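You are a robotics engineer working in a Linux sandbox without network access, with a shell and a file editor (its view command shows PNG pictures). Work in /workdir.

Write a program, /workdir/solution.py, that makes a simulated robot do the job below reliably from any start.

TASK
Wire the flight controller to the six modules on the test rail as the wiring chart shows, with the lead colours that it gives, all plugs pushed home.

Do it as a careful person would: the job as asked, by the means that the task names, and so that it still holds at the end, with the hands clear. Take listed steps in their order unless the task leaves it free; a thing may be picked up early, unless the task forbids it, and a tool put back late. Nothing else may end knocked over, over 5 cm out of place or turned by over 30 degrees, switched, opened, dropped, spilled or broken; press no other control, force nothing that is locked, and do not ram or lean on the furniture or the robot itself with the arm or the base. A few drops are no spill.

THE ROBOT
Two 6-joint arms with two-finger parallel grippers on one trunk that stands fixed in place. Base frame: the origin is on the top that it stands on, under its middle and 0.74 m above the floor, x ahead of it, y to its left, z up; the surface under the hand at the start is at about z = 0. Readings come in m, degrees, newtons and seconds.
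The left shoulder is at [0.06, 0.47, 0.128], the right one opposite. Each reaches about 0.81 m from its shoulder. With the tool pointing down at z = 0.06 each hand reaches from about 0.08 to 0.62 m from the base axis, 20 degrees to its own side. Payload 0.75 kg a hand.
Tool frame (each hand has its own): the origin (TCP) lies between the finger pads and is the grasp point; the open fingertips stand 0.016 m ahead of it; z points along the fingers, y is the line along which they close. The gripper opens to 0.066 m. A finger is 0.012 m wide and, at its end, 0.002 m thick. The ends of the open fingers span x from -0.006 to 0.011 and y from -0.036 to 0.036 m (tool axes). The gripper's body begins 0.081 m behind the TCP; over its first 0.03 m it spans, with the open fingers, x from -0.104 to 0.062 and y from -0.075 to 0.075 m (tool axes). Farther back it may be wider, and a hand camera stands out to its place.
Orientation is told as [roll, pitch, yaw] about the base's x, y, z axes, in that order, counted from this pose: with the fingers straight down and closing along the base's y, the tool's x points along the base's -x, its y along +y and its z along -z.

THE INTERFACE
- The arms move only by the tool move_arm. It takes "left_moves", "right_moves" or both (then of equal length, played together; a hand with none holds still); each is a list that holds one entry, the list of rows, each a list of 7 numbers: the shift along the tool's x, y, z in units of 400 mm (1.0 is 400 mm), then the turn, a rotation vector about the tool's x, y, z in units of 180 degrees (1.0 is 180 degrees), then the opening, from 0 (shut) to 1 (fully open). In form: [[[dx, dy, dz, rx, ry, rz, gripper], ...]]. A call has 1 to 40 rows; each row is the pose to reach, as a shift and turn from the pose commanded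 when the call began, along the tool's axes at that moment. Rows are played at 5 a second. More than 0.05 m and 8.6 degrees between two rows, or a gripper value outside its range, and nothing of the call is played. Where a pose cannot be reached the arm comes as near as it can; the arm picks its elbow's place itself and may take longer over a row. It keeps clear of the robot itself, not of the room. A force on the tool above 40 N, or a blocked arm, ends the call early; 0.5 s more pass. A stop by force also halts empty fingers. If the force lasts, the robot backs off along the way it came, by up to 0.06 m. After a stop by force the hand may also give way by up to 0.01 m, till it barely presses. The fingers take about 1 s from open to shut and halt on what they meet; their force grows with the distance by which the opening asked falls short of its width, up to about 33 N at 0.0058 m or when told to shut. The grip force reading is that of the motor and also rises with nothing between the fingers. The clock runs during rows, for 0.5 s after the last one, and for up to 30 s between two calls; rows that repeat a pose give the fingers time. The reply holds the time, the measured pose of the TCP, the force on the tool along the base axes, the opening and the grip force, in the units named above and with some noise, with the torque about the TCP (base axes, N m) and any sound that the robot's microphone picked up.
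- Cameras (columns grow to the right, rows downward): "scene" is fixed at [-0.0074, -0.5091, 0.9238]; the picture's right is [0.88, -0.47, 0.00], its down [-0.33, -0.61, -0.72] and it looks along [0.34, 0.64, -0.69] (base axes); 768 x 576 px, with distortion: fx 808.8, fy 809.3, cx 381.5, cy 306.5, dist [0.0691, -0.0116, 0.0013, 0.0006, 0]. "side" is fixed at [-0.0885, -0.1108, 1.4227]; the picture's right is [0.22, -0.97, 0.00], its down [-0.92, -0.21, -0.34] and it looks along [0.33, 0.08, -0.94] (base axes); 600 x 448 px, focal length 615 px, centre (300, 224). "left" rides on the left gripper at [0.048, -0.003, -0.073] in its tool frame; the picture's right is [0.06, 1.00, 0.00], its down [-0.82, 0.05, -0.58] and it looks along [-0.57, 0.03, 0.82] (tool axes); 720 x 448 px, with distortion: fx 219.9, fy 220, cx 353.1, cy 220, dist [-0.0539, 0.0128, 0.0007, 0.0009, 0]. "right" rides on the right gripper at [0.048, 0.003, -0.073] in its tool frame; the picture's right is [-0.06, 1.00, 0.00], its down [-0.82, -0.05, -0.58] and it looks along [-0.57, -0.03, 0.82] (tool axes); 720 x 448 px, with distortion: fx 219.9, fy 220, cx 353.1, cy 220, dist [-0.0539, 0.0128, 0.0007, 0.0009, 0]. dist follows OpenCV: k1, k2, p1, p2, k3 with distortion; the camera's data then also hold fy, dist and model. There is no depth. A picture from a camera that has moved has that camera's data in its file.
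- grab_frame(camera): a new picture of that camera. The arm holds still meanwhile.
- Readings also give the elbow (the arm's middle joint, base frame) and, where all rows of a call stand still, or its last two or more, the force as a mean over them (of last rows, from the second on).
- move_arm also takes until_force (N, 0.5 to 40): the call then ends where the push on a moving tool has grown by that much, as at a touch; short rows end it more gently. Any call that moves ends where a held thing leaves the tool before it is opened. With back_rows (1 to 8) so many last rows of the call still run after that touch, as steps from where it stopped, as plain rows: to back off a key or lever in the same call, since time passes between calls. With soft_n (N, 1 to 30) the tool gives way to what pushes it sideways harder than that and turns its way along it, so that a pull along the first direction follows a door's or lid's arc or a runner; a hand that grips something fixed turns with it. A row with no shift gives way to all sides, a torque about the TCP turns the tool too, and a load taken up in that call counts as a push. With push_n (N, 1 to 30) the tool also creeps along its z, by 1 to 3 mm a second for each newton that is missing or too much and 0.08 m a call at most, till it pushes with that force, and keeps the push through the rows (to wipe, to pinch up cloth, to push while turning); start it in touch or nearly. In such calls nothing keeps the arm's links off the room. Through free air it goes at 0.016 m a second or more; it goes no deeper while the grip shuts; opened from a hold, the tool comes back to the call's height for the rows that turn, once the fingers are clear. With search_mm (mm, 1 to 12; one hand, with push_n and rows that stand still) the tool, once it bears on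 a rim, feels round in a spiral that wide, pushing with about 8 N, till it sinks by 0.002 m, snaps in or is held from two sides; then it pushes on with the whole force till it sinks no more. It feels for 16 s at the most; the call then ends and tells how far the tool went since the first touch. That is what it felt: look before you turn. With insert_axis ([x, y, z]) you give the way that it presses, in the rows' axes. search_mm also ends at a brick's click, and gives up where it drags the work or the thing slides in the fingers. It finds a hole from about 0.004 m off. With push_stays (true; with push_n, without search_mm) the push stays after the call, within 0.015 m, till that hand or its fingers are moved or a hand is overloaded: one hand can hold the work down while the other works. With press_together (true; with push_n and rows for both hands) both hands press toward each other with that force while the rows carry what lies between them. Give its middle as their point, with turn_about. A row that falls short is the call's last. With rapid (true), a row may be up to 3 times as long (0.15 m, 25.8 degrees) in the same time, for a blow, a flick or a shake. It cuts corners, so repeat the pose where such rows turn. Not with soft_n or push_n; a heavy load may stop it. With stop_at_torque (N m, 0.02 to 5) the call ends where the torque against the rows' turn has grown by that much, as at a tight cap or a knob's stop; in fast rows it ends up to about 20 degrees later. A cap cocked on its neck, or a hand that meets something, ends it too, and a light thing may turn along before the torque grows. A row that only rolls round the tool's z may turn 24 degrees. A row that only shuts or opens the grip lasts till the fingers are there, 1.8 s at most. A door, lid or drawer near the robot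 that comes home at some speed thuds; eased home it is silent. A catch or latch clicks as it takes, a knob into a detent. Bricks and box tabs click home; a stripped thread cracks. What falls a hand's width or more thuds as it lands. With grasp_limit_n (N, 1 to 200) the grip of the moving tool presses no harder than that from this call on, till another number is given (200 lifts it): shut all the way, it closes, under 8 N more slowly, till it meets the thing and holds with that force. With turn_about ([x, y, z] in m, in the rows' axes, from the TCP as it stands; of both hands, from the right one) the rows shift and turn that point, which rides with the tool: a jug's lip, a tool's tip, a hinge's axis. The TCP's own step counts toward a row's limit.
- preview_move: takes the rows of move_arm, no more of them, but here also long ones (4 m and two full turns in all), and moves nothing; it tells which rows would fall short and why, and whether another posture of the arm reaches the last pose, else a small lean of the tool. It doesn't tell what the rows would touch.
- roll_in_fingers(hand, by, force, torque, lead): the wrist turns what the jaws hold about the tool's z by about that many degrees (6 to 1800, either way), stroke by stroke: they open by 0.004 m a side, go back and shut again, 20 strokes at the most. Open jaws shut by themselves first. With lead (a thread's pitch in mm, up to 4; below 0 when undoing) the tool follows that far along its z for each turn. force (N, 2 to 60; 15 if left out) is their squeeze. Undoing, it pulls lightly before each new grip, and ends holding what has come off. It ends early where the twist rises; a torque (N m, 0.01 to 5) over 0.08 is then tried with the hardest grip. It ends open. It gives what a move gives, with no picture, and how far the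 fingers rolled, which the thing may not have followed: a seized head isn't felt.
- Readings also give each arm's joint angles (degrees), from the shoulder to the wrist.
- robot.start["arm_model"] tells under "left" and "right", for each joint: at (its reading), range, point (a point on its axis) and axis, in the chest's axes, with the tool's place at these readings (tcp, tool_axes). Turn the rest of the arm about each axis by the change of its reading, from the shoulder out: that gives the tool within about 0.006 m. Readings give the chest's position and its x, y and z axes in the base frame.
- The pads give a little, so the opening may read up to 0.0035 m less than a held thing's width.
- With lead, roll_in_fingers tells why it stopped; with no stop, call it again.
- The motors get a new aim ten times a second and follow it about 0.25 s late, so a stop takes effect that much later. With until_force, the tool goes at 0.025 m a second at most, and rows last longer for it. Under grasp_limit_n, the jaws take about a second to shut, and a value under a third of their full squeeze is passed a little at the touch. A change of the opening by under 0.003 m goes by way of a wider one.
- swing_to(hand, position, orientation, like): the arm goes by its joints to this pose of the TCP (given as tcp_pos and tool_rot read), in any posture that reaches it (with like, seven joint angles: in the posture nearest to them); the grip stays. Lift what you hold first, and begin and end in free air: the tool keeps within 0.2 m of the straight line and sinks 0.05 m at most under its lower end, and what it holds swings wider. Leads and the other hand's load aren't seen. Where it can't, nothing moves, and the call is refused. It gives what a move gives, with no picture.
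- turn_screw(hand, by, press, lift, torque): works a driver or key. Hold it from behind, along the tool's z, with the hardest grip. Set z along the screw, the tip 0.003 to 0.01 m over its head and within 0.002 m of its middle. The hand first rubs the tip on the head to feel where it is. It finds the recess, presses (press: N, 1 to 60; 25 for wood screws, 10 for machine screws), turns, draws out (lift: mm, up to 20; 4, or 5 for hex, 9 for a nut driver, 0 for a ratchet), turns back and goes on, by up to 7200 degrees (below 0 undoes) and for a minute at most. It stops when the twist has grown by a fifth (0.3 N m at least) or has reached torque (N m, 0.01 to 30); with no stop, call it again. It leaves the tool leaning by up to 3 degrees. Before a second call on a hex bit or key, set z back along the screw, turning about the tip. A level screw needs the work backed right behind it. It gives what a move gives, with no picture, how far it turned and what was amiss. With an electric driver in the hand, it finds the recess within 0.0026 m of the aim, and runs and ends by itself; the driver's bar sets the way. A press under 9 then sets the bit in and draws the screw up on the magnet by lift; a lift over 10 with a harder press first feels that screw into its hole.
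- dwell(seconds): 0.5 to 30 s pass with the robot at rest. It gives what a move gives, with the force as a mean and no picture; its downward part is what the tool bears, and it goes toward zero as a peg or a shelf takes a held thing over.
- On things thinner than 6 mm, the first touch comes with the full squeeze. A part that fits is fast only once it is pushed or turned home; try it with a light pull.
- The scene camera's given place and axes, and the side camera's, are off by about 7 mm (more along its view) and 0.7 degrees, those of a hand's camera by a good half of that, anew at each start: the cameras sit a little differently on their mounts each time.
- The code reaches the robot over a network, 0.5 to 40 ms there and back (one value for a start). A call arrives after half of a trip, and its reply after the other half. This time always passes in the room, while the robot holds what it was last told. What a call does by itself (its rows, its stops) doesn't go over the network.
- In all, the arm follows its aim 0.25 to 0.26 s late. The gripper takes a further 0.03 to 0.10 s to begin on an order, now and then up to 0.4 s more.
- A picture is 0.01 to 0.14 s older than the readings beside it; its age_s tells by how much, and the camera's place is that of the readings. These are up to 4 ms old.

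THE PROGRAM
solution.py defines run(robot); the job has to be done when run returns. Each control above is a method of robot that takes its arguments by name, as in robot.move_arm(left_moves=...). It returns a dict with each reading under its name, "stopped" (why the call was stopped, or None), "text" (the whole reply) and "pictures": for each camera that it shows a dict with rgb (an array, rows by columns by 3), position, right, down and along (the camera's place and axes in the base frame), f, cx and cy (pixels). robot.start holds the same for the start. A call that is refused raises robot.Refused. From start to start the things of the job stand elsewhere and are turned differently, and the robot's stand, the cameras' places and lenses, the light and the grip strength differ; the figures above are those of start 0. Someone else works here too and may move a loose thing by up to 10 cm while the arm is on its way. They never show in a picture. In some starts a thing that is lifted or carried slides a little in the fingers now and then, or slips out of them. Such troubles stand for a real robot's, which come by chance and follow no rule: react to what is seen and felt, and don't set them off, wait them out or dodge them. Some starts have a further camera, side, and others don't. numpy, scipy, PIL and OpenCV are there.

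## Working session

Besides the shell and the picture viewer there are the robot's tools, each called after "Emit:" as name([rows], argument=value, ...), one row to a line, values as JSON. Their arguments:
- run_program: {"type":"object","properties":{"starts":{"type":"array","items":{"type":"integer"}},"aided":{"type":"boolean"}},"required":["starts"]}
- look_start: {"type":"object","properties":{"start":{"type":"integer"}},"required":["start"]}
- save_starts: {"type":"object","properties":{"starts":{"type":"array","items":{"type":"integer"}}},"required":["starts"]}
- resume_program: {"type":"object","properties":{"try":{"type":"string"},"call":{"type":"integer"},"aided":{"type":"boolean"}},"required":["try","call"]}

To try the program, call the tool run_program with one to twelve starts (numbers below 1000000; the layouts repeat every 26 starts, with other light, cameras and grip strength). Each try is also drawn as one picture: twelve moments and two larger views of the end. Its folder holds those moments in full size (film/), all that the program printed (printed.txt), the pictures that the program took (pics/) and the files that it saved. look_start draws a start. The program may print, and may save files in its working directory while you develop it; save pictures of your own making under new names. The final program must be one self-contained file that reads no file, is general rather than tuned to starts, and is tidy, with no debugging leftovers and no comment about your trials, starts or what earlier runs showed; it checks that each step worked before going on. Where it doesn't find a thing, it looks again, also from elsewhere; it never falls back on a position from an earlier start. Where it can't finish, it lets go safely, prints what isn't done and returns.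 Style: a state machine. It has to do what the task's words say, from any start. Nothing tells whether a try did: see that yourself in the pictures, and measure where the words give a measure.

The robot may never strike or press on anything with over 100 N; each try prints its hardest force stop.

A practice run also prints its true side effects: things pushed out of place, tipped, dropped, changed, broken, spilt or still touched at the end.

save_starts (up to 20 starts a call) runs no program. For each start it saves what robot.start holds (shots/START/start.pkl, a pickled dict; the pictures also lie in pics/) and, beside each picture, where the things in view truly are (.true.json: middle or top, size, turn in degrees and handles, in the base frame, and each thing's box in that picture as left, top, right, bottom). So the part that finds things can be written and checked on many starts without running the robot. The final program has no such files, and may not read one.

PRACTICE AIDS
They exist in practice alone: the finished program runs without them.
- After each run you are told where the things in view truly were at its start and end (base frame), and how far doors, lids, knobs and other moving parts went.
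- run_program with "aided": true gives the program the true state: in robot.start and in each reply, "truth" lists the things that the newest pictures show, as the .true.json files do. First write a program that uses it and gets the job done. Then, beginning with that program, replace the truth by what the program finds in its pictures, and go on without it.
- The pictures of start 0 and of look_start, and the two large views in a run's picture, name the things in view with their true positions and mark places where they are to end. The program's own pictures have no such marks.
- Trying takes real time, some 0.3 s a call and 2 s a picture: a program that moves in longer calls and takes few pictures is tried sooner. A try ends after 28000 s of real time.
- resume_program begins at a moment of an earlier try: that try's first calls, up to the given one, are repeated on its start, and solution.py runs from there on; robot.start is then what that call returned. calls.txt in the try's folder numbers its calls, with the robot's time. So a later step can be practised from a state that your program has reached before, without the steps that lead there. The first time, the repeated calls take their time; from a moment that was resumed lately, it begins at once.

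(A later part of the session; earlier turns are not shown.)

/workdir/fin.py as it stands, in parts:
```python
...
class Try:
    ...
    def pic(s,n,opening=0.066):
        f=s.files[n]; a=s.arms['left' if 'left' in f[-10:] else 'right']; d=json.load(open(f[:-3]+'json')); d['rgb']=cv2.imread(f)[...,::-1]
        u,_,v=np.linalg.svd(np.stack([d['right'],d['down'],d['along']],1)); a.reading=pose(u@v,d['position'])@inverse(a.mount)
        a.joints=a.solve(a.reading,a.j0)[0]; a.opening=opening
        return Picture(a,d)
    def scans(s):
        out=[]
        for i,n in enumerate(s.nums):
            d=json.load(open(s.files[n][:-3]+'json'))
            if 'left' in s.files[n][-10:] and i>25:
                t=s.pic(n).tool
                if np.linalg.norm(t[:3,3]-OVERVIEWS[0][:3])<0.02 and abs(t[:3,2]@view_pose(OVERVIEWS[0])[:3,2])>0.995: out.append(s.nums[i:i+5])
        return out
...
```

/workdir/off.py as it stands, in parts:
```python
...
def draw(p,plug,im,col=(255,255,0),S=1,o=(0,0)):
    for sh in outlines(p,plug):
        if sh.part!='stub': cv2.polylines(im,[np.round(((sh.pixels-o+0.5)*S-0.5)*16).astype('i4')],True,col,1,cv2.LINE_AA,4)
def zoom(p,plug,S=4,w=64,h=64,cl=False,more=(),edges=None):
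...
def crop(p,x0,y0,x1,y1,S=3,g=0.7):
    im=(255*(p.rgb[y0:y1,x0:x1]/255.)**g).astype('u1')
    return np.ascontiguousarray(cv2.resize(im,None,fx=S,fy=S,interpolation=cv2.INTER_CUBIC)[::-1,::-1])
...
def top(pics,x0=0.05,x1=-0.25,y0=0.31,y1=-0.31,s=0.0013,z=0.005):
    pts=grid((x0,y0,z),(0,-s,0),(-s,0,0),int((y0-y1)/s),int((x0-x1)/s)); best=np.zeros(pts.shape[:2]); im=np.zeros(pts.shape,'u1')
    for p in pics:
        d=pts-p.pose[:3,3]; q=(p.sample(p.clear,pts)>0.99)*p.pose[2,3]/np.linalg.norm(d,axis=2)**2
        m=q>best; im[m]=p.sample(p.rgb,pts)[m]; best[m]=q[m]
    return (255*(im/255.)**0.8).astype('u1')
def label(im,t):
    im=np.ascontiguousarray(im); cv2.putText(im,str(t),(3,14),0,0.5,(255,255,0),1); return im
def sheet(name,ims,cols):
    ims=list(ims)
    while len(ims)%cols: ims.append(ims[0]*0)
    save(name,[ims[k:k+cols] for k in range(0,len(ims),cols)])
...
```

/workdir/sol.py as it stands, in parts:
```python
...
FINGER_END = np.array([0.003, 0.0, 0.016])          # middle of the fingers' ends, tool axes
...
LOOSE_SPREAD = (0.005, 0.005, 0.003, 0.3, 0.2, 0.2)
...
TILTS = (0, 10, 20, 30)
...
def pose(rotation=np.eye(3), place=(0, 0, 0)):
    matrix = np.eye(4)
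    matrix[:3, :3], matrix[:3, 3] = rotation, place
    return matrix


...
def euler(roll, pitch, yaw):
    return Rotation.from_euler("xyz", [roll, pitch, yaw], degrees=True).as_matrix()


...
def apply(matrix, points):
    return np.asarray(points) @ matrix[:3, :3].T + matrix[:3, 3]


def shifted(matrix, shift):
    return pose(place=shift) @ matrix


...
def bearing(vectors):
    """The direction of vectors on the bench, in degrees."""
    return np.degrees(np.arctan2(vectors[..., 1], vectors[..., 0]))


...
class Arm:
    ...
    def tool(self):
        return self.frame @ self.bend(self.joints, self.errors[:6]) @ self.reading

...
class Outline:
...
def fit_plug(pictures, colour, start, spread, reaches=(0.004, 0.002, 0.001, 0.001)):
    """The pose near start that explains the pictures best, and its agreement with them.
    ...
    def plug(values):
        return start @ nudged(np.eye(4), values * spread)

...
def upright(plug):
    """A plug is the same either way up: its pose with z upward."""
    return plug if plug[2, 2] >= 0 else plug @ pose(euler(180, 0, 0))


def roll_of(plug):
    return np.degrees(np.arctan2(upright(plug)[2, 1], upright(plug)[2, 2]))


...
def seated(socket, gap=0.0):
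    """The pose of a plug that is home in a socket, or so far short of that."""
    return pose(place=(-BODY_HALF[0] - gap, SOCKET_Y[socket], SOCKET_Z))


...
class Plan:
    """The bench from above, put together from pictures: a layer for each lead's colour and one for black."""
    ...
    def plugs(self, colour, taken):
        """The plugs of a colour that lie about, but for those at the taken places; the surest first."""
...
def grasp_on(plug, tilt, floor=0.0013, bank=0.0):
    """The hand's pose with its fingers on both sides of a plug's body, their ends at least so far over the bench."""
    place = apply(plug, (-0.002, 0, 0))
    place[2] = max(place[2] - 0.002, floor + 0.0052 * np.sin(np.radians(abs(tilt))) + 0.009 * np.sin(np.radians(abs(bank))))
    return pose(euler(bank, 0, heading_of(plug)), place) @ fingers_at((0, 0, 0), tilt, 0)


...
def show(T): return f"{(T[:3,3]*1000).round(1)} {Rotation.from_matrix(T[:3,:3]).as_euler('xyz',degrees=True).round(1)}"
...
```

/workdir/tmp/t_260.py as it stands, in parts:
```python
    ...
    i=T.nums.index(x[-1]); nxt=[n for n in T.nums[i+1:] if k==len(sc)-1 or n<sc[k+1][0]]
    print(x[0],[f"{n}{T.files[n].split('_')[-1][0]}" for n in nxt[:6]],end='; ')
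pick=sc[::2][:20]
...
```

```bash
cd /workdir && cat > tmp/t_sc.py <<'E'
from fin import *
st=int(sys.argv[1])
T=Try(40,st); sc=T.scans(); print(len(sc))
for k,x in enumerate(sc):
    i=T.nums.index(x[-1]); nxt=[n for n in T.nums[i+1:] if k==len(sc)-1 or n<sc[k+1][0]]
    print(x[0],' '.join(f"{n}{T.files[n].split('_')[-1][0]}" for n in nxt[:4]),end='; ')
pick=[sc[int(k)] for k in np.linspace(0,len(sc)-1,20)]
sheet(f's{st}',[label(top([T.pic(n) for n in x],x0=0.06,x1=-0.36,y0=0.35,y1=-0.35,s=0.0019),f'{x[0]}') for x in pick],4)
E
for s in 249 312 247; do ./py tmp/t_sc.py $s > tmp/sc$s.txt 2>&1 & done; wait; cat tmp/sc249.txt
```

```text
calibrate left 8 pics 1275 obs med 0.187 dq [-0.    1.07  0.15  0.19 -1.12 -1.85 -0.16 -0.3  -0.11] [-1.1  3.  -7.2]
calibrate left 17 pics 2863 obs med 0.275 dq [-0.    1.34  0.18  0.28 -1.2  -1.88  0.07 -0.3  -0.08] [-3.4  3.1 -5.5]
rail left 106 seen 43 near 41 good rms [0.67 0.56] frame [ 0.4708  0.1925 -0.0105  0.0067  0.0211 -0.0004]
colours [1.0220264 0.9863014 0.9911894] (-0.06915215+0.020046169j)
calibrate right 7 pics 659 obs med 0.138 dq [-0.   -0.03 -0.26 -2.37 -0.57  2.1  -0.26 -0.18 -0.02] [-0.5  0.3  2.4]
calibrate right 13 pics 1697 obs med 0.168 dq [ 0.   -0.02 -0.23 -2.41 -0.6   2.07 -0.31 -0.22 -0.05] [-0.2  0.3  2.1]
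rail right 68 seen 23 near 23 good rms [0.36 0.5 ] frame [ 0.4827  0.1851  0.0059  0.0046 -0.0068 -0.0106]
colours [1.0145631  0.989899   0.99508595] (-0.07436451+0.024195993j)
70
78 90l; 107 118l; 134 146l; 161 172l 174l 185l 188l; 203 214l 216l; 232 244r; 248 260r; 264 276r; 280 291l; 305 317r; 321 333r; 337 349r; 353 363l; 377 389r; 393 404r; 409 420r; 424 435l; 448 460r; 464 474l; 488 499l 501l 511l 514l; 534 545r; 549 561r; 565 576r; 580 591l; 617 628r; 633 643l; 657 667l 669l 680l 683l; 719 729l 731l 741l 745l; 758 768l 770l 778l 781l; 795 805l; 818 829l 831l 840l 843l; 856 867l 869l 878l 881l; 900 911l; 924 934l 936l 946l 950l; 975 985l 987l 996l 999l; 1013 1023l; 1048 1059l; 1072 1082l; 1096 1106l 1108l 1116l 1119l; 1138 1148l 1150l 1160l 1163l; 1176 1186l 1188l 1190l 1192l; 1196 1207r; 1211 1223r; 1227 1238r; 1242 1252l; 1265 1276r; 1280 1292r; 1296 1307r; 1311 1321l 1323l; 1342 1354r; 1358 1369r; 1373 1384r; 1388 1398l; 1411 1422r; 1426 1437l 1439l 1441l 1443l; 1447 1458r; 1462 1473r; 1477 1488r; 1492 1502l; 1525 1536r; 1540 1551r; 1555 1566r; 1570 1580l; 1600 1611r; 1615 1626r; 1630 1641r; 1645 1655l; 1668 1680r; 1684 1694l 1696l 1698l 1700l; 1704 1715r 1719l 1721l 1723l; 
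```

View /workdir/tmp/s249.png

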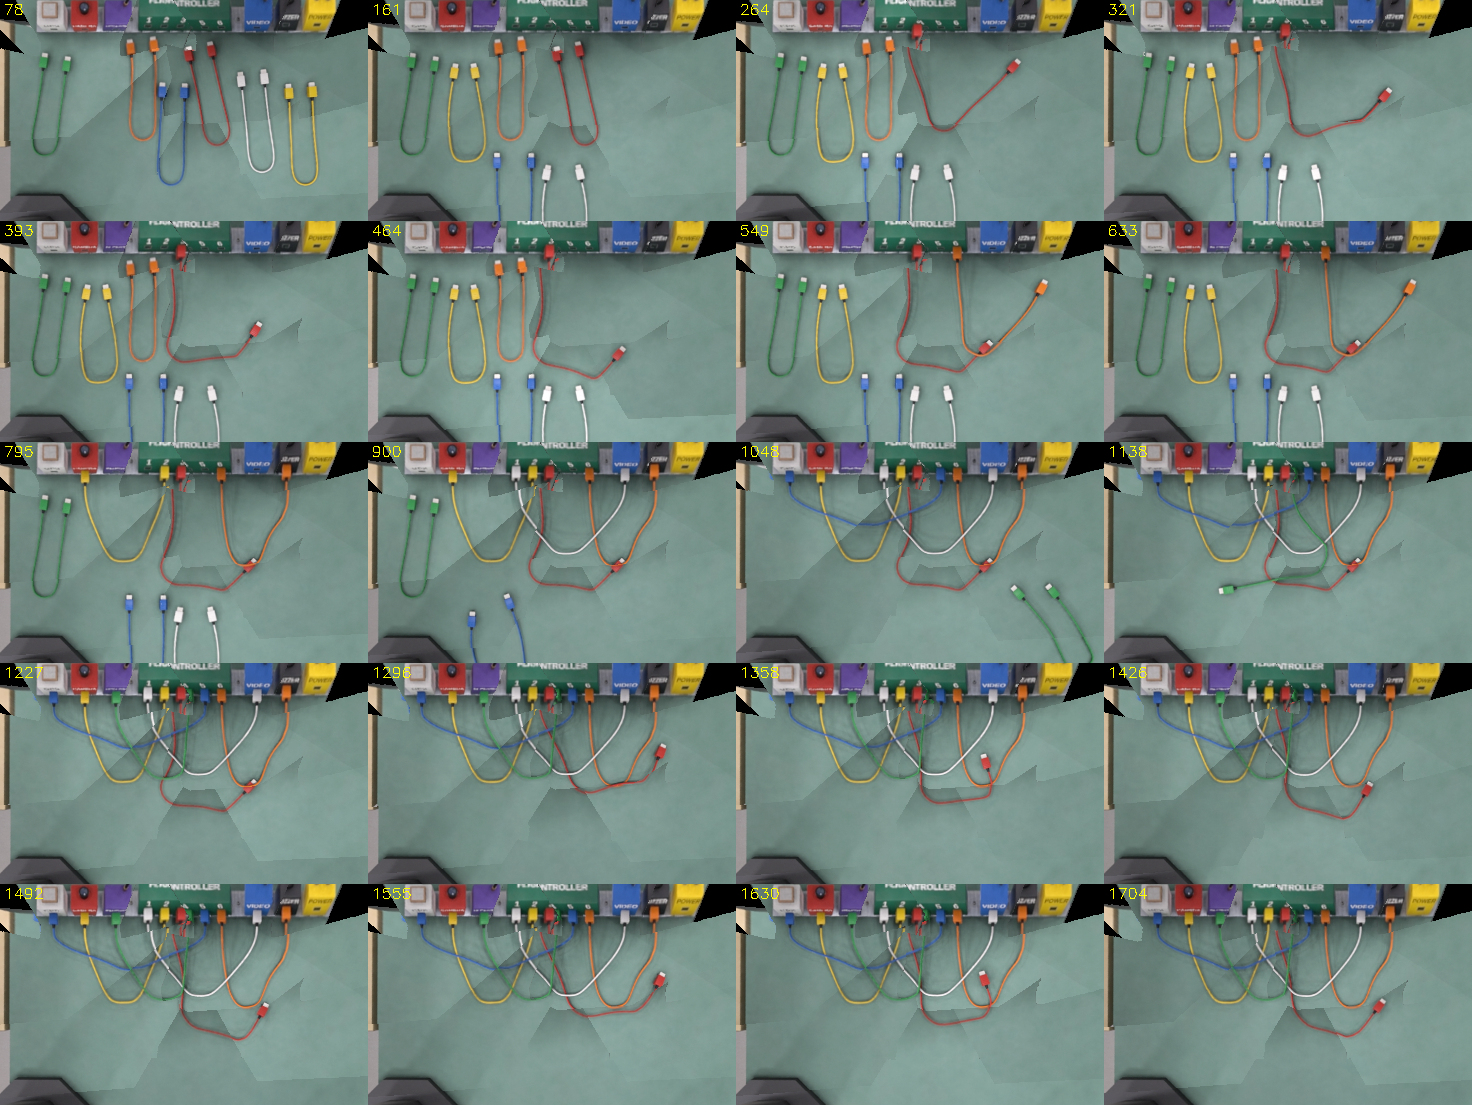

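```bash
cd /workdir && cat > tmp/t_249.py <<'E'
from fin import *
T=Try(40,249); sc=T.scans()
ims=[]
for x0,n,c in ((232,244,'red'),(321,333,'red'),(393,404,'red'),(534,545,'orange'),(1296,1307,'red'),(1630,1641,'red')):
    x=[s for s in sc if s[0]==x0][0]
    plan=Plan([T.pic(k) for k in x],0.0); plug=plan.plugs(c,[seated(2)[:2,3],seated(5)[:2,3]])[0]
    p=T.pic(n,0.024)
    fits=[fit_plug([p],c,plug@pose(euler(r,0,0)),LOOSE_SPREAD,(0.006,0.004,0.002,0.001,0.001)) for r in (0,90)]
    print(n,show(plug),'tool',show(p.tool),[(show(f[0]),round(f[1],2)) for f in fits])
    for tilt in TILTS: print('    want',tilt,show(shifted(grasp_on(plug,tilt),-0.015*plug[:3,0]*[1,1,0]+(0,0,0.06))))
    im=p.rgb.copy(); draw(p,plug,im)
    ims.append(label(im[::-1,::-1],n))
sheet('a',ims,2)
E
./py tmp/t_249.py; cat src/40_calibrate.py src/50_rail.py | grep -v "#dev$"
```

```text
plugs red [ -67.  -174.5    4.8] [ -0.6  -0.9 -41.6] 0.90;
244 [ -67.  -174.5    4.8] [ -0.6  -0.9 -41.6] tool [ -82.7 -214.1   78.8] [-179.7   20.9  137.5] [('[ -66.5 -174.2    4.7] [  1.5  -0.3 -41.3]', 0.98), ('[ -66.  -174.2    3.7] [ 59.9  -0.3 -41.4]', 0.94)]
    want 0 [ -77.5 -165.2   78.8] [180.    0.  138.4]
    want 10 [ -79.6 -163.4   79. ] [180.   10.  138.4]
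    want 20 [ -81.7 -161.5   79.1] [180.   20.  138.4]
    want 30 [ -83.7 -159.7   79.3] [180.   30.  138.4]
plugs red [-122.  -181.9    4.2] [ -1.2  -0.6 -41.3] 0.89;
333 [-122.  -181.9    4.2] [ -1.2  -0.6 -41.3] tool [-139.6 -221.8   76.4] [-179.8   20.7  137.7] [('[-122.8 -181.6    4.8] [  1.    2.3 -39.9]', 0.98), ('[-122.3 -181.6    3.6] [ 55.9   2.5 -40. ]', 0.95)]
    want 0 [-132.5 -172.7   78.2] [180.    0.  138.7]
    want 10 [-134.6 -170.8   78.5] [180.   10.  138.7]
    want 20 [-136.8 -169.    79.1] [-180.    20.   138.7]
    want 30 [-138.8 -167.2   79.3] [180.   30.  138.7]
plugs red [-146.9 -134.2    4.7] [ -2.    1.4 -32.6] 0.91;
404 [-146.9 -134.2    4.7] [ -2.    1.4 -32.6] tool [-163.5 -175.8   76.9] [-179.2   20.7  146.6] [('[-146.5 -133.7    5.7] [  0.3   6.  -33. ]', 0.98), ('[-146.6 -133.6    5.5] [ 61.    7.3 -32.4]', 0.92)]
    want 0 [-158.7 -126.7   78.8] [180.    0.  147.4]
    want 10 [-161.1 -125.2   79.1] [180.   10.  147.4]
    want 20 [-163.5 -123.6   79.1] [180.   20.  147.4]
    want 30 [-165.8 -122.2   79.3] [180.   30.  147.4]
plugs orange [ -68.1 -228.4    4.7] [  0.1  -0.6 -28.4] 0.90;
545 [ -68.1 -228.4    4.7] [  0.1  -0.6 -28.4] tool [ -87.5 -272.3   81.8] [-179.6   20.8  150.3] [('[ -67.8 -228.     4.4] [  0.7  -0.4 -28.2]', 0.99), ('[ -67.1 -227.9    3. ] [ 59.1  -1.4 -28.4]', 0.95)]
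    want 0 [ -80.4 -221.8   78.7] [180.    0.  151.6]
    want 10 [ -82.9 -220.4   79. ] [180.   10.  151.6]
    want 20 [ -85.4 -219.1   79.1] [180.   20.  151.6]
    want 30 [ -87.8 -217.8   79.3] [180.   30.  151.6]
plugs red [-109.4 -204.3    5. ] [  0.2   4.5 -24.1] 0.87;
1307 [-109.4 -204.3    5. ] [  0.2   4.5 -24.1] tool [-132.3 -250.    74.9] [-179.5   20.5  155. ] [('[-109.  -203.5    6.6] [ -0.6  15.3 -27.1]', 0.95), ('[-112.2 -202.9    9.4] [ 79.8  20.6 -24.6]', 0.87)]
    want 0 [-122.1 -198.6   79.2] [180.    0.  155.9]
    want 10 [-124.7 -197.4   79.5] [180.   10.  155.9]
    want 20 [-127.3 -196.3   79.2] [180.   20.  155.9]
    want 30 [-129.8 -195.2   79.3] [180.   30.  155.9]
plugs red [-121.4 -121.     5. ] [ 4.3  2.  18.1] 0.93;
1641 [-121.4 -121.     5. ] [ 4.3  2.  18.1] tool [-142.  -181.3   76.3] [-179.    20.1 -162.4] [('[-119.9 -119.1    5. ] [12.7  9.6 18.5]', 0.95), ('[-122.6 -120.1    6.5] [85.9 13.  20.4]', 0.88)]
    want 0 [-134.7 -125.4   79.1] [-180.     0.  -161.9]
    want 10 [-137.4 -126.3   79.3] [-180.    10.  -161.9]
    want 20 [-140.1 -127.1   79.1] [-180.    20.  -161.9]
    want 30 [-142.7 -128.    79.3] [-180.    30.  -161.9]


# --------------------------------------------------------------------------- self-calibration

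def features_of(picture):
    if picture.features is None:
        mask = cv2.erode((picture.clear > 0).astype(np.uint8), np.ones((11, 11)))
        sift = cv2.SIFT_create(contrastThreshold=0.02, enable_precise_upscale=True)
        keys, words = sift.detectAndCompute(cv2.cvtColor(picture.rgb, cv2.COLOR_RGB2GRAY), mask)
        small = [k for k, key in enumerate(keys) if key.size < 9]
        picture.features = (np.array([keys[k].pt for k in small]), words[small]) if len(small) > 2 else ([], [])
    return picture.features


def feature_tracks(pictures, poses):
    """Features seen in three pictures or more: for each sighting its picture, its track and its pixel."""
    found = [features_of(picture) for picture in pictures]
    first = np.cumsum([0] + [len(pixels) for pixels, _ in found])
    usable = [i for i, (pixels, _) in enumerate(found) if len(pixels)]
    rays = {i: pictures[i].rays(found[i][0]) @ poses[i][:3, :3].T for i in usable}
    links = [(0, 0)]
    for i, j in itertools.combinations(usable, 2):
        for best, second in cv2.BFMatcher().knnMatch(found[i][1], found[j][1], 2):
            if best.distance < 0.72 * second.distance:
                normal = np.cross(poses[j][:3, 3] - poses[i][:3, 3], rays[i][best.queryIdx])
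                if abs(normal @ rays[j][best.trainIdx]) < 0.06 * np.linalg.norm(normal):
                    links.append((first[i] + best.queryIdx, first[j] + best.trainIdx))
    graph = coo_matrix((np.ones(len(links)), np.array(links).T), shape=(first[-1] + 1,) * 2)
    track = connected_components(graph, directed=False)[1][:-1]
    shot = np.repeat(np.arange(len(pictures)), np.diff(first))
    counts = np.zeros((len(track) + 1, len(pictures)), int)
    np.add.at(counts, (track, shot), 1)
    keep = ((counts.sum(1) >= 3) & (counts.max(1) == 1))[track]
    pixels = np.concatenate([np.reshape(pixels, (-1, 2)) for pixels, _ in found])
    return shot[keep], np.unique(track[keep], return_inverse=True)[1], pixels[keep]


def summed(index, values):
    total = np.zeros((index.max() + 1,) + values.shape[1:])
    np.add.at(total, index, values)
    return total


def calibrate(arm):
    """Bundle adjustment of the survey pictures: finds the joints' offsets and how the camera sits on the hand.

    Leaves the points that it found in arm.room (base frame). False if the pictures don't bear it out."""
    pictures, errors = arm.survey, arm.errors.copy()

    def poses_with(values):
        return np.array([picture.pose_with(values) for picture in pictures])

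    def misses(poses, points):
        seen = np.einsum("nji,nj->ni", poses[shot, :3, :3], points[track] - poses[shot, :3, 3])
        return pictures[0].pixels(seen) - pixels

    poses = poses_with(errors)
    shot, track, pixels = feature_tracks(pictures, poses)
    if len(shot) < 150:
        return False
    rays = np.einsum("nij,nj->ni", poses[shot, :3, :3], pictures[0].rays(pixels))
    across = np.eye(3) - rays[:, :, None] * rays[:, None, :]
    points = np.linalg.solve(summed(track, across) + 1e-9 * np.eye(3), summed(track, across @ poses[shot, :3, 3:]))[..., 0]
    far = np.linalg.norm(points[track] - poses[shot, :3, 3], axis=1)
    wild = summed(track, (np.linalg.norm(misses(poses, points), axis=1) > 18) | (far > 0.8) | (far < 0.03)) > 0
    keep = ~wild[track]
    if keep.sum() < 150:
        return False
    shot, track, pixels, points = shot[keep], (np.cumsum(~wild) - 1)[track[keep]], pixels[keep], points[~wild]

    for step in range(18):
        miss = misses(poses, points)
        weight = 4 / (1 + (miss ** 2).sum(1) / max(0.3, 5 * 0.75 ** step) ** 2)
        by_error = np.stack([misses(poses_with(errors + d), points) - miss for d in 1e-6 * np.eye(12)], -1) / 1e-6
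        by_point = np.stack([misses(poses, points + d) - miss for d in 1e-6 * np.eye(3)], -1) / 1e-6
        weighted = (by_point * weight[:, None, None]).transpose(0, 2, 1)
        own = np.linalg.inv(summed(track, weighted @ by_point) + 10 * np.eye(3))
        mixed, pull = summed(track, weighted @ by_error), summed(track, weighted @ miss[..., None])
        normal = (np.einsum("n,nai,naj->ij", weight, by_error, by_error) + np.diag(ERROR_SPREAD ** -2.0)
                  - np.einsum("pai,paj->ij", mixed, own @ mixed))
        slope = (np.einsum("n,nai,na->i", weight, by_error, miss) + errors / ERROR_SPREAD ** 2
                 - np.einsum("pai,pa->i", mixed, (own @ pull)[..., 0]))
        change = -np.linalg.solve(normal, slope)
        errors, points = errors + change, points - (own @ (pull + mixed @ change[:, None]))[..., 0]
        poses = poses_with(errors)

    miss = np.linalg.norm(misses(poses, points), axis=1)
    if np.median(miss) > 0.6:
        return False
    arm.errors, arm.room = errors, points[summed(track, miss > 1) == 0]
    for picture in pictures:
        picture.refresh()
    return True


# --------------------------------------------------------------------------- the rail

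def on_rail(points, margin=0.0):
    return (points[..., 0] > -margin) & (points[..., 0] < RAIL_DEPTH + margin) & (np.abs(points[..., 1]) < RAIL_END + margin)


def paleness(picture):
    return picture.rgb.min(2).astype(np.float32)


def socket_pattern(size, margin):
    """A socket's dark mouth in its pale rim, at so many metres a pixel."""
    half = np.ceil((SOCKET_RIM / 2 + margin) / size).astype(int)
    y, z = np.meshgrid(*[np.abs(np.arange(-n, n + 1)) * size for n in half])

    def inside(extent):
        return np.clip((extent[0] / 2 - y) / size + 0.5, 0, 1) * np.clip((extent[1] / 2 - z) / size + 0.5, 0, 1)

    pattern = 0.25 + 0.75 * inside(SOCKET_RIM) - 0.85 * inside(SOCKET_MOUTH)
    return cv2.GaussianBlur(pattern.astype(np.float32), (0, 0), 0.0005 / size, borderType=cv2.BORDER_REPLICATE)


def spot_controller(picture):
    """The best match to the controller's row of numbered sockets: its score, and the rail's frame in the arm's."""
    size, best = 0.001, (0.0, None)
    face = np.full((31, 175), 0.25, np.float32)
    socket = socket_pattern(size, 0.001)
    rows, columns = np.array(socket.shape) // 2
    for number, y in enumerate(PORT_Y, 1):
        column = int(round(87 - y / size))
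        face[23 - rows:24 + rows, column - columns:column + columns + 1] = socket
        digit = np.zeros((31 * 4, 175 * 4), np.uint8)
        cv2.putText(digit, str(number), (4 * column - 20, 58), cv2.FONT_HERSHEY_SIMPLEX, 2.0, 255, 7)
        face += cv2.resize(digit, face.shape[::-1], interpolation=cv2.INTER_AREA) / np.float32(255)
    face = cv2.GaussianBlur(face, (0, 0), 0.8)
    pale, (x0, y0, _) = paleness(picture), picture.pose[:3, 3]
    for yaw in (-9, -6, -3, 0, 3, 6, 9):
        for ahead in np.arange(0.06, 0.34, 0.005):
            frame = pose(euler(0, 0, yaw), (x0, y0, 0)) @ pose(place=(ahead, 0, 0))
            points = apply(frame, grid((0, 0.25, SOCKET_Z + 0.043), (0, -size, 0), (0, 0, -size), 500, 71))
            scores = cv2.matchTemplate(picture.sample(pale, points), face, cv2.TM_CCOEFF_NORMED)
            _, score, _, (column, row) = cv2.minMaxLoc(scores)
            if score > best[0]:
                best = score, pose(frame[:3, :3], points[row + 23, column + 87] - [0, 0, SOCKET_Z])
    return best


def sight_sockets(picture):
    """The points of the rail's face where something shows that looks like a socket."""
    size, eye = 0.0004, picture.pose[:3, 3]
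    pattern = socket_pattern(size, 0.0002)
    points = grid((0, eye[1] + 0.16, SOCKET_Z + 0.04), (0, -size, 0), (0, 0, -size), 800, 200)
    where = picture.project(points)
    scores = cv2.matchTemplate(read_at(paleness(picture), where), pattern, cv2.TM_CCOEFF_NORMED)
    hidden = (read_at(picture.clear, where) < 0.99).astype(np.float32)
    hidden = cv2.matchTemplate(hidden, np.ones_like(pattern), cv2.TM_CCORR) > 0.5
    peaks = (scores > 0.55) & (scores >= cv2.dilate(scores, np.ones((15, 15)))) & ~hidden
    marks = []
    for row, column in np.argwhere(peaks[1:-1, 1:-1]) + 1:
        offset = [0, vertex(*scores[row, column - 1:column + 2]), vertex(*scores[row - 1:row + 2, column])]
        marks.append(points[row + pattern.shape[0] // 2, column + pattern.shape[1] // 2] - size * np.array(offset))
    return [mark for mark in marks if -eye[0] / ((mark - eye) ** 2).sum() > 2.6]


def set_frame(arm, frame):
    arm.frame = frame
    for picture in arm.survey:
        picture.refresh()


def on_face(eyes, marks, change):
    """Where the rays from eyes through marks meet the rail's face after a change of the frame."""
    start, ray = apply(change, eyes), (marks - eyes) @ change[:3, :3].T
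    return (start - ray * start[:, :1] / ray[:, :1])[:, 1:]


def vote_on_rail(eyes, marks):
    """The change of the frame that brings the most marks onto sockets."""
    best, cell = (0, np.eye(4)), 0.0015
    for yaw, ahead in itertools.product(np.arange(-9, 9.1, 0.5), np.arange(-0.03, 0.031, 0.003)):
        change = pose(euler(0, 0, yaw), marks.mean(0) + (ahead, 0, 0)) @ pose(place=-marks.mean(0))
        y, z = on_face(eyes, marks, change).T
        votes, by_y, by_z = np.histogram2d((SOCKET_Y - y[:, None]).ravel(), np.repeat(SOCKET_Z - z, len(SOCKET_Y)),
                                           (np.arange(-0.075, 0.075, cell), np.arange(-0.015, 0.015, cell)))
        _, count, _, (column, row) = cv2.minMaxLoc(cv2.GaussianBlur(votes, (0, 0), 1.2))
        if count > best[0]:
            best = count, shifted(change, (0, by_y[row] + cell / 2, by_z[column] + cell / 2))
    return best[1]


def fit_rail(arm):
    """Move the arm's frame till the sockets in its survey pictures lie where the rail has them. True if they do."""
    foot = arm.points[0] * [1, 1, 0]
    for reach in (None, 0.004, 0.002):
        sightings = [(picture.pose[:3, 3], mark) for picture in arm.survey for mark in sight_sockets(picture)]
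        if len(sightings) < 8:
            return False
        eyes, marks = np.array(sightings).transpose(1, 0, 2)
        if reach is None:
            set_frame(arm, vote_on_rail(eyes, marks) @ arm.frame)
            continue
        sockets = np.c_[SOCKET_Y[np.abs(marks[:, 1:2] - SOCKET_Y).argmin(1)], np.full(len(marks), SOCKET_Z)]
        near = np.linalg.norm(marks[:, 1:] - sockets, axis=1) < 1.5 * reach
        if near.sum() < 8:
            return False
        eyes, marks, sockets = eyes[near], marks[near], sockets[near]
        fineness = -eyes[:, :1] / ((marks - eyes) ** 2).sum(1)[:, None] / 0.002

        def misses(step):
            change = nudged(np.eye(4), step)
            return np.r_[((on_face(eyes, marks, change) - sockets) * fineness).ravel(), apply(change @ arm.frame, foot)[2] / 0.001]

        fit = least_squares(misses, np.zeros(6), loss="cauchy", f_scale=reach / 0.002, x_scale=0.001)
        set_frame(arm, nudged(np.eye(4), fit.x) @ arm.frame)
    good = np.hypot(*fit.fun[:-1].reshape(-1, 2).T) < 2
    return good.sum() >= 10 and len(set(sockets[good, 0])) >= 4
```

View /workdir/tmp/a.png

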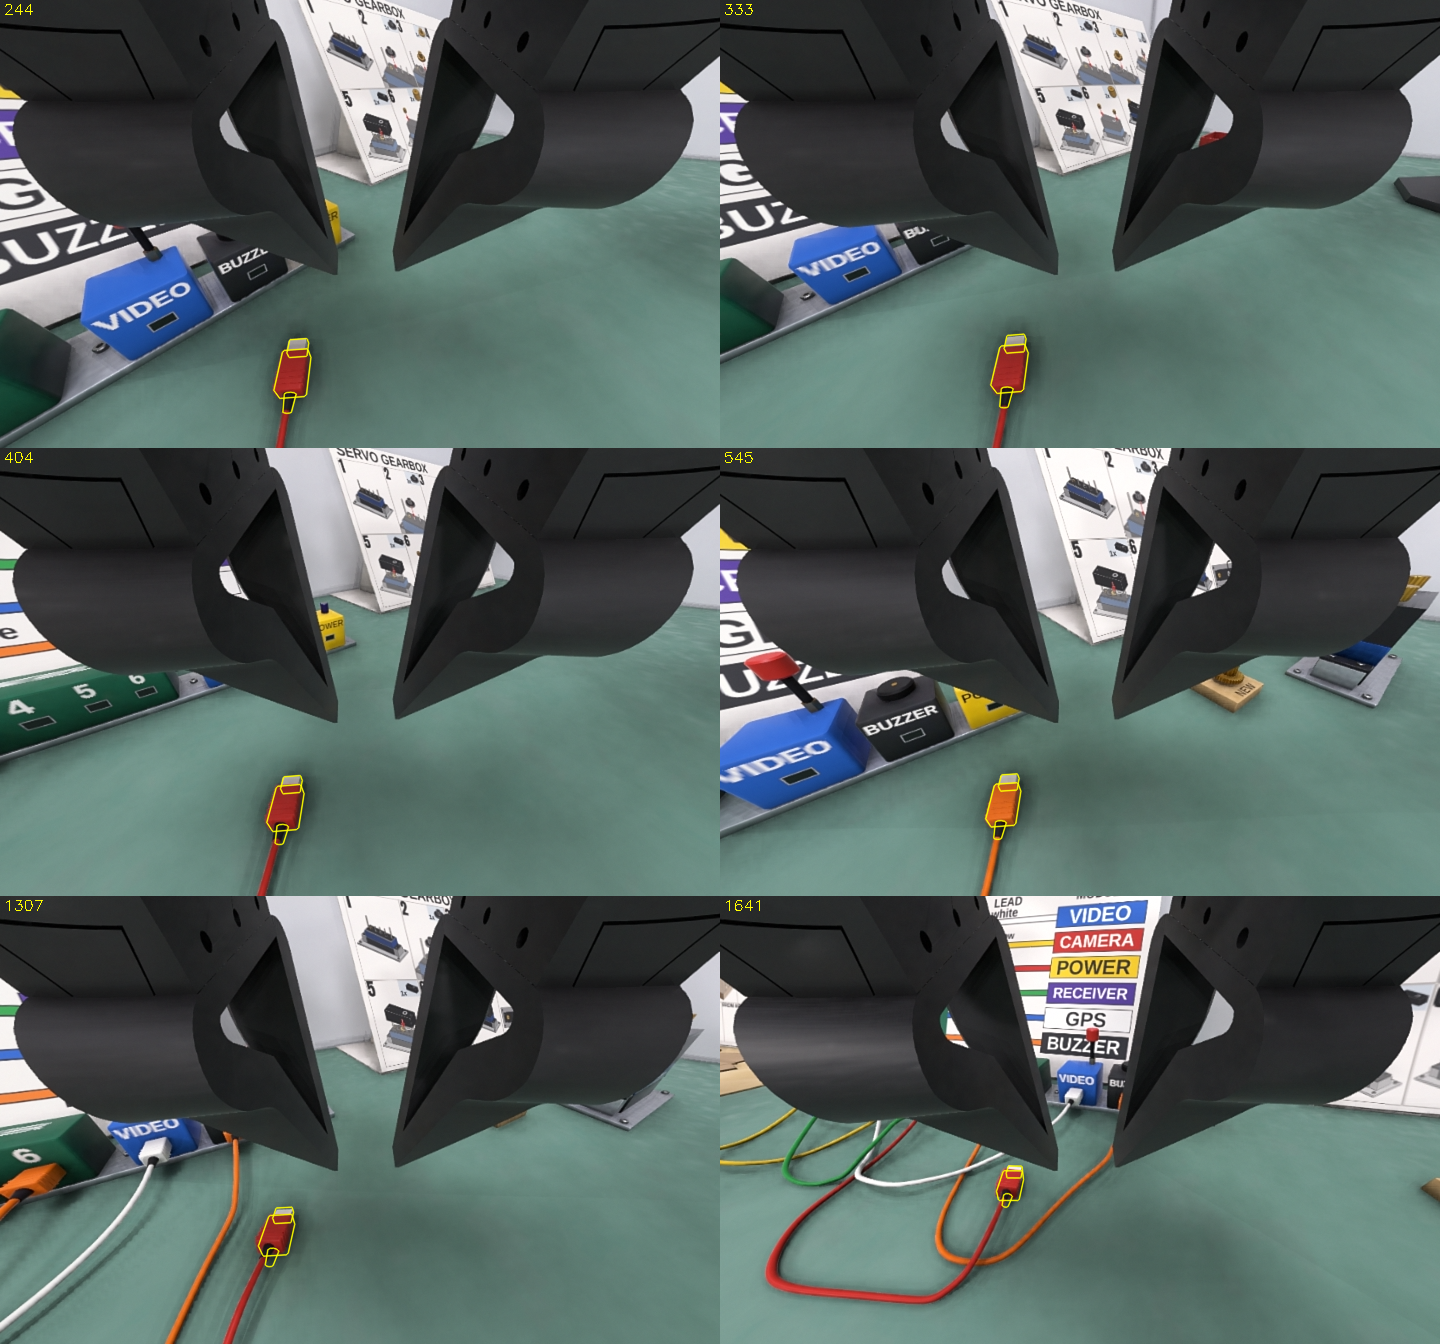

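```bash
cd /workdir && tail -1 tmp/sc312.txt; echo; tail -1 tmp/sc247.txt
```

```text
77 89l; 106 117l; 134 145l; 160 171l; 187 199r; 228 238l 240l 250l 253l; 267 279r 281r; 285 296l; 317 328r 330r; 334 346r; 361 372l 374l; 377 387l; 404 416r 418r 427r; 436 447r 449r; 453 464l; 477 489r; 494 505r 507r; 512 523r; 538 548l; 568 579r 581r; 585 596l; 609 620r 622r; 627 637l 639l; 653 664r 666r; 670 681r; 702 713r 715r; 719 730l; 743 755r 757r 767r 770r; 796 807l 809l 818l 821l; 834 844l; 858 868l 870l 880l 883l; 903 913l 915l 925l 928l; 947 958l; 971 981l; 995 1005l 1007l 1017l 1020l; 1033 1043l 1045l 1054l 1057l; 1070 1080l 1082l 1092l 1095l; 1108 1119l 1121l 1129l 1132l; 1151 1161l; 1181 1191l 1193l 1203l 1206l; 1219 1230l 1232l 1240l 1243l; 1256 1266l 1268l 1270l 1272l; 1276 1286l; 1300 1311r 1313r; 1317 1327l; 1340 1351r 1353r; 1357 1367l; 1381 1392r 1394r; 1411 1422r 1424r; 1428 1439r; 1454 1464l; 1477 1488r 1490r; 1494 1504l; 1518 1529r 1531r; 1535 1545l; 1564 1574l 1576l; 1592 1603l 1605l; 1624 1634l 1636l; 1651 1662r 1664r; 1668 1679r 1681r; 1696 1707r 1709r; 1725 1735l; 1760 1770l 1772l 1775l 1777l; 1781 1792r 1794r 1803r 1806r; 1849 1859l 1861l 1863l 1865l; 1894 1904l 1906l; 1922 1932l 1934l; 1937 1947l; 1972 1983l 1985l; 1988 1998l; 2017 2028r 2030r; 2034 2044l; 2057 2067l 2069l; 2073 2083l; 2096 2106l 2108l; 2111 2121l; 2134 2144l 2146l; 2149 2159l; 2172 2183l 2185l 2188l 2190l; 
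77 89l; 106 117l; 134 145l 147l 157l 160l; 174 185l 187l 198l 202l; 216 227l; 242 253l 255l 265l 269l; 289 299l 302l 311l 314l; 352 362l; 376 387l 389l 399l 402l; 416 427l 429l 439l 442l; 462 472l; 486 497l 499l 509l 512l; 526 536l 538l 548l 551l; 571 581l 583l; 593 603l 605l 615l 618l; 632 642l 644l; 659 670r 672r 682r 685r; 721 732r 734r 743r 746r; 798 808l; 821 833r 835r 845r 848r; 906 917r 919r 929r 932r; 1006 1017r 1019r 1029r 1032r; 1122 1132l; 1145 1155l; 1158 1169l 1171l; 1174 1184l 1186l; 1215 1226r 1228r 1238r 1241r; 1259 1270r; 1285 1296r 1298r 1308r 1311r; 1325 1335l 1337l; 1351 1361l 1363l 1373l 1376l; 1407 1417l 1419l 1429l 1432l; 1468 1478l 1480l; 1483 1493l 1495l 1497l 1499l; 1503 1513l 1515l 1525l 1528l; 
```

View /workdir/tmp/s312.png

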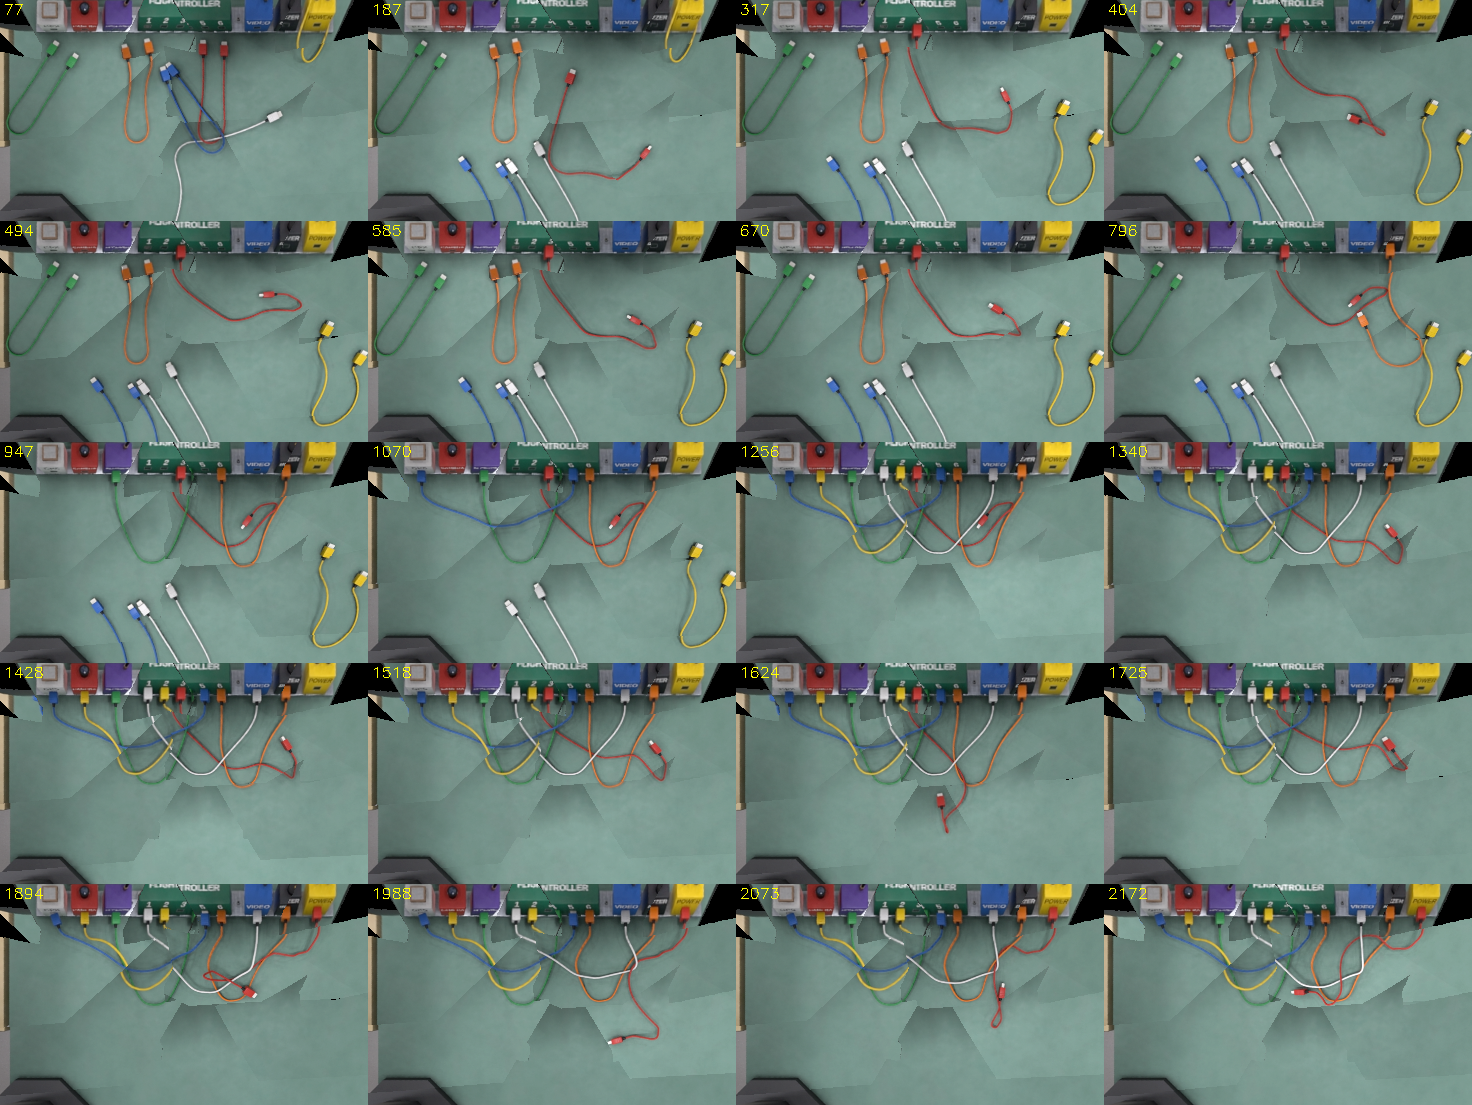

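View /workdir/tmp/s247.png

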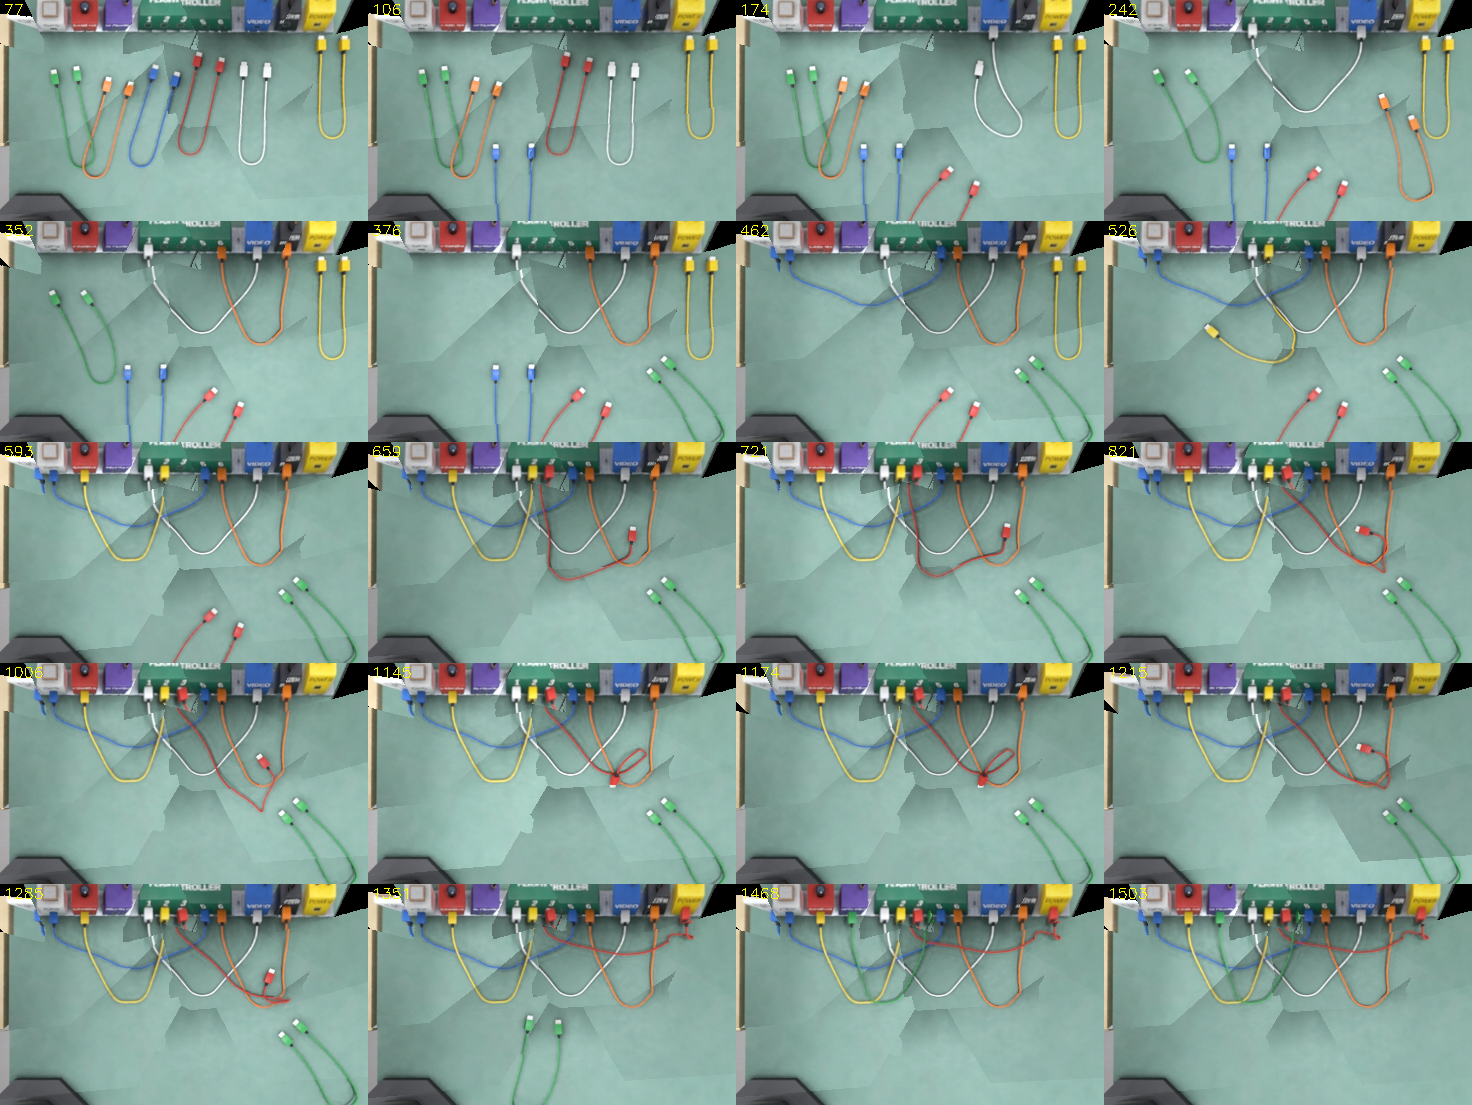

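```bash
cd /workdir && cat > tmp/t_312.py <<'E'
from fin import *
T=Try(40,312)
ims=[]
for a in (279,328,372,447,505,579,620,664,713,1311,1351,1422,1488,1529,1662,1904,1983,2028,2067,2106):
    p,q=T.pic(a,0.024),T.pic(a+2,0.024)
    end=apply(q.tool,FINGER_END); hd=bearing(np.cross(q.tool[:3,1],(0,0,1))[:2])
    st=pose(euler(0,0,hd),(*end[:2],max(0.006,end[2]-0.022)))
    fits=[fit_plug([p,q],'red',st@pose(euler(r,0,0)),LOOSE_SPREAD,(0.006,0.004,0.002,0.001,0.001)) for r in (45,90,135)]
    plug,s=max(fits,key=lambda f:f[1]); plug,s=fit_plug([p,q],'red',plug,LOOSE_SPREAD)
    print(a,show(upright(plug)),round(s,2))
    ims.append(label(zoom(q,plug,3,80,80),f'{a} {roll_of(plug):.0f}'))
sheet('a',ims,5)
E
cat > tmp/t_247.py <<'E'
from fin import *
T=Try(40,247)
ns=[n for n in T.nums if 'right' in T.files[n][-10:] and (680<n<720 or 740<n<797 or 1305<n<1324)]; print(ns)
sheet('b',[label(crop(T.pic(n,0.014),270,140,440,330,2),n) for n in ns[:12]],4)
E
./py tmp/t_312.py & ./py tmp/t_247.py; wait; head -8 tmp/sc247.txt; diff <(sed -n '/^def run/,$p' runs/034_start215/solution.py) <(sed -n '/^def run/,$p' sol.py) | cut -c1-200 | head -40; sed -n 255,265p runs/040_start312/calls.txt
```

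```text
[682, 685, 702, 713, 743, 746, 761, 790, 1308, 1311]
279 [-228.  -168.9    7.8] [ 84.1   0.6 -54.9] 0.94
328 [-120.2 -159.4    3.8] [-89.5  -2.6  26.2] 0.96
372 [ -92.5 -118.7    4.7] [ 89.4  -1.6 118.5] 0.96
447 [ -88.5 -201.3    3.8] [86.8 -2.4 25.3] 0.96
505 [ -79.9 -156.9    4.5] [89.3 -1.9 93.5] 0.96
579 [-127.9 -155.7    6.1] [88.  -0.6 60.9] 0.96
620 [-175.6  -92.6    9.1] [-54.7 -10.2 133.1] 0.91
664 [-106.9 -143.3    5.6] [-74.3  -1.7  59.3] 0.96
713 [ -90.6 -133.1    7.4] [-79.   -0.  118.3] 0.93
1311 [-117.9 -188.8    5.6] [88.5 -0.9 38.8] 0.97
1351 [-110.4 -194.4    6.4] [-89.9  -0.1  40.5] 0.96
1422 [ -95.  -192.8    6.3] [89.1 -0.8 31.6] 0.96
1488 [-147.6 -181.4    6.3] [-87.8   0.7  23.2] 0.95
1529 [-101.6 -194.     6.4] [89.4  1.9 38.4] 0.96
1662 [-114.  -164.9    9. ] [89.3 10.8 54.7] 0.95
1904 [-143.4 -120.4    8.5] [  10.7   21.8 -121.9] 0.95
1983 [-235.7 -121.5    4.8] [-89.1  -1.3 104.9] 0.95
2028 [-208.8 -211.5    5.8] [-89.3  -0.8 121. ] 0.95
2067 [-147.  -152.5    8.7] [-85.1   1.4  -6.9] 0.83
2106 [-163.3 -120.     9.5] [ 49.4   2.  -32.9] 0.89
calibrate left 8 pics 1216 obs med 0.193 dq [ 0.   -0.29 -0.17 -1.21  1.73  0.76 -0.28 -0.13 -0.18] [ 4.4 -0.  -9.2]
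calibrate left 17 pics 2780 obs med 0.215 dq [ 0.   -0.38 -0.14 -1.2   1.6   0.78  0.05 -0.04 -0.09] [ 2.7  0.8 -6.2]
rail left 138 seen 45 near 45 good rms [0.53 0.31] frame [ 0.4697  0.1956  0.0068 -0.0017 -0.0154  0.0055]
colours [0.98945785 0.9985075  1.0098591 ] (-0.06704545+0.02623956j)
calibrate right 7 pics 779 obs med 0.153 dq [ 0.    0.16 -0.36 -2.2   1.46 -0.59 -0.57  0.08 -0.01] [ 3.3 -6.7 -4.3]
calibrate right 13 pics 2531 obs med 0.188 dq [-0.    0.29 -0.09 -2.17  1.28 -0.67 -0.58  0.06 -0.03] [ 3.2 -5.9 -4.7]
rail right 90 seen 30 near 30 good rms [0.63 0.35] frame [ 0.4747  0.1864  0.0009 -0.0005 -0.0029 -0.0126]
colours [1.0060151  0.99012697 1.0015674 ] (-0.064489305+0.023965288j)
81,95d80
< 
< 
< WIDE_VIEWS.pop(3)
< _next = Planner.next_step
< Planner.next_step = lambda self, colours, current: _next(self, [c for c in colours if c == 'orange'], current)
< _scan = Job.scan
< def scan(self):
<     return self.finish if {5, 10} <= self.home or self.steps > 45 else _scan(self)
< Job.scan = scan
< def run(robot):
<     job = Job(robot)
<     c = pickle.load(open('/workdir/tmp/fin_32_215.pkl','rb'))
<     for arm in job.arms: arm.__dict__.update(c[arm.name])
<     job.wiring = dict(white=(0,9),yellow=(1,7),red=(2,11),green=(3,8),blue=(4,6),orange=(5,10)); job.home = {4, 11}; job.arm = job.left
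<     job.run(job.scan)
255 335.4 s move_arm
256 335.4 s grab_frame
257 336.9 s move_arm
258 336.9 s grab_frame
259 341.8 s move_arm
260 341.8 s grab_frame
261 342.9 s move_arm
262 344.1 s move_arm
263 345.0 s move_arm
264 345.7 s move_arm
265 348.0 s move_arm
```

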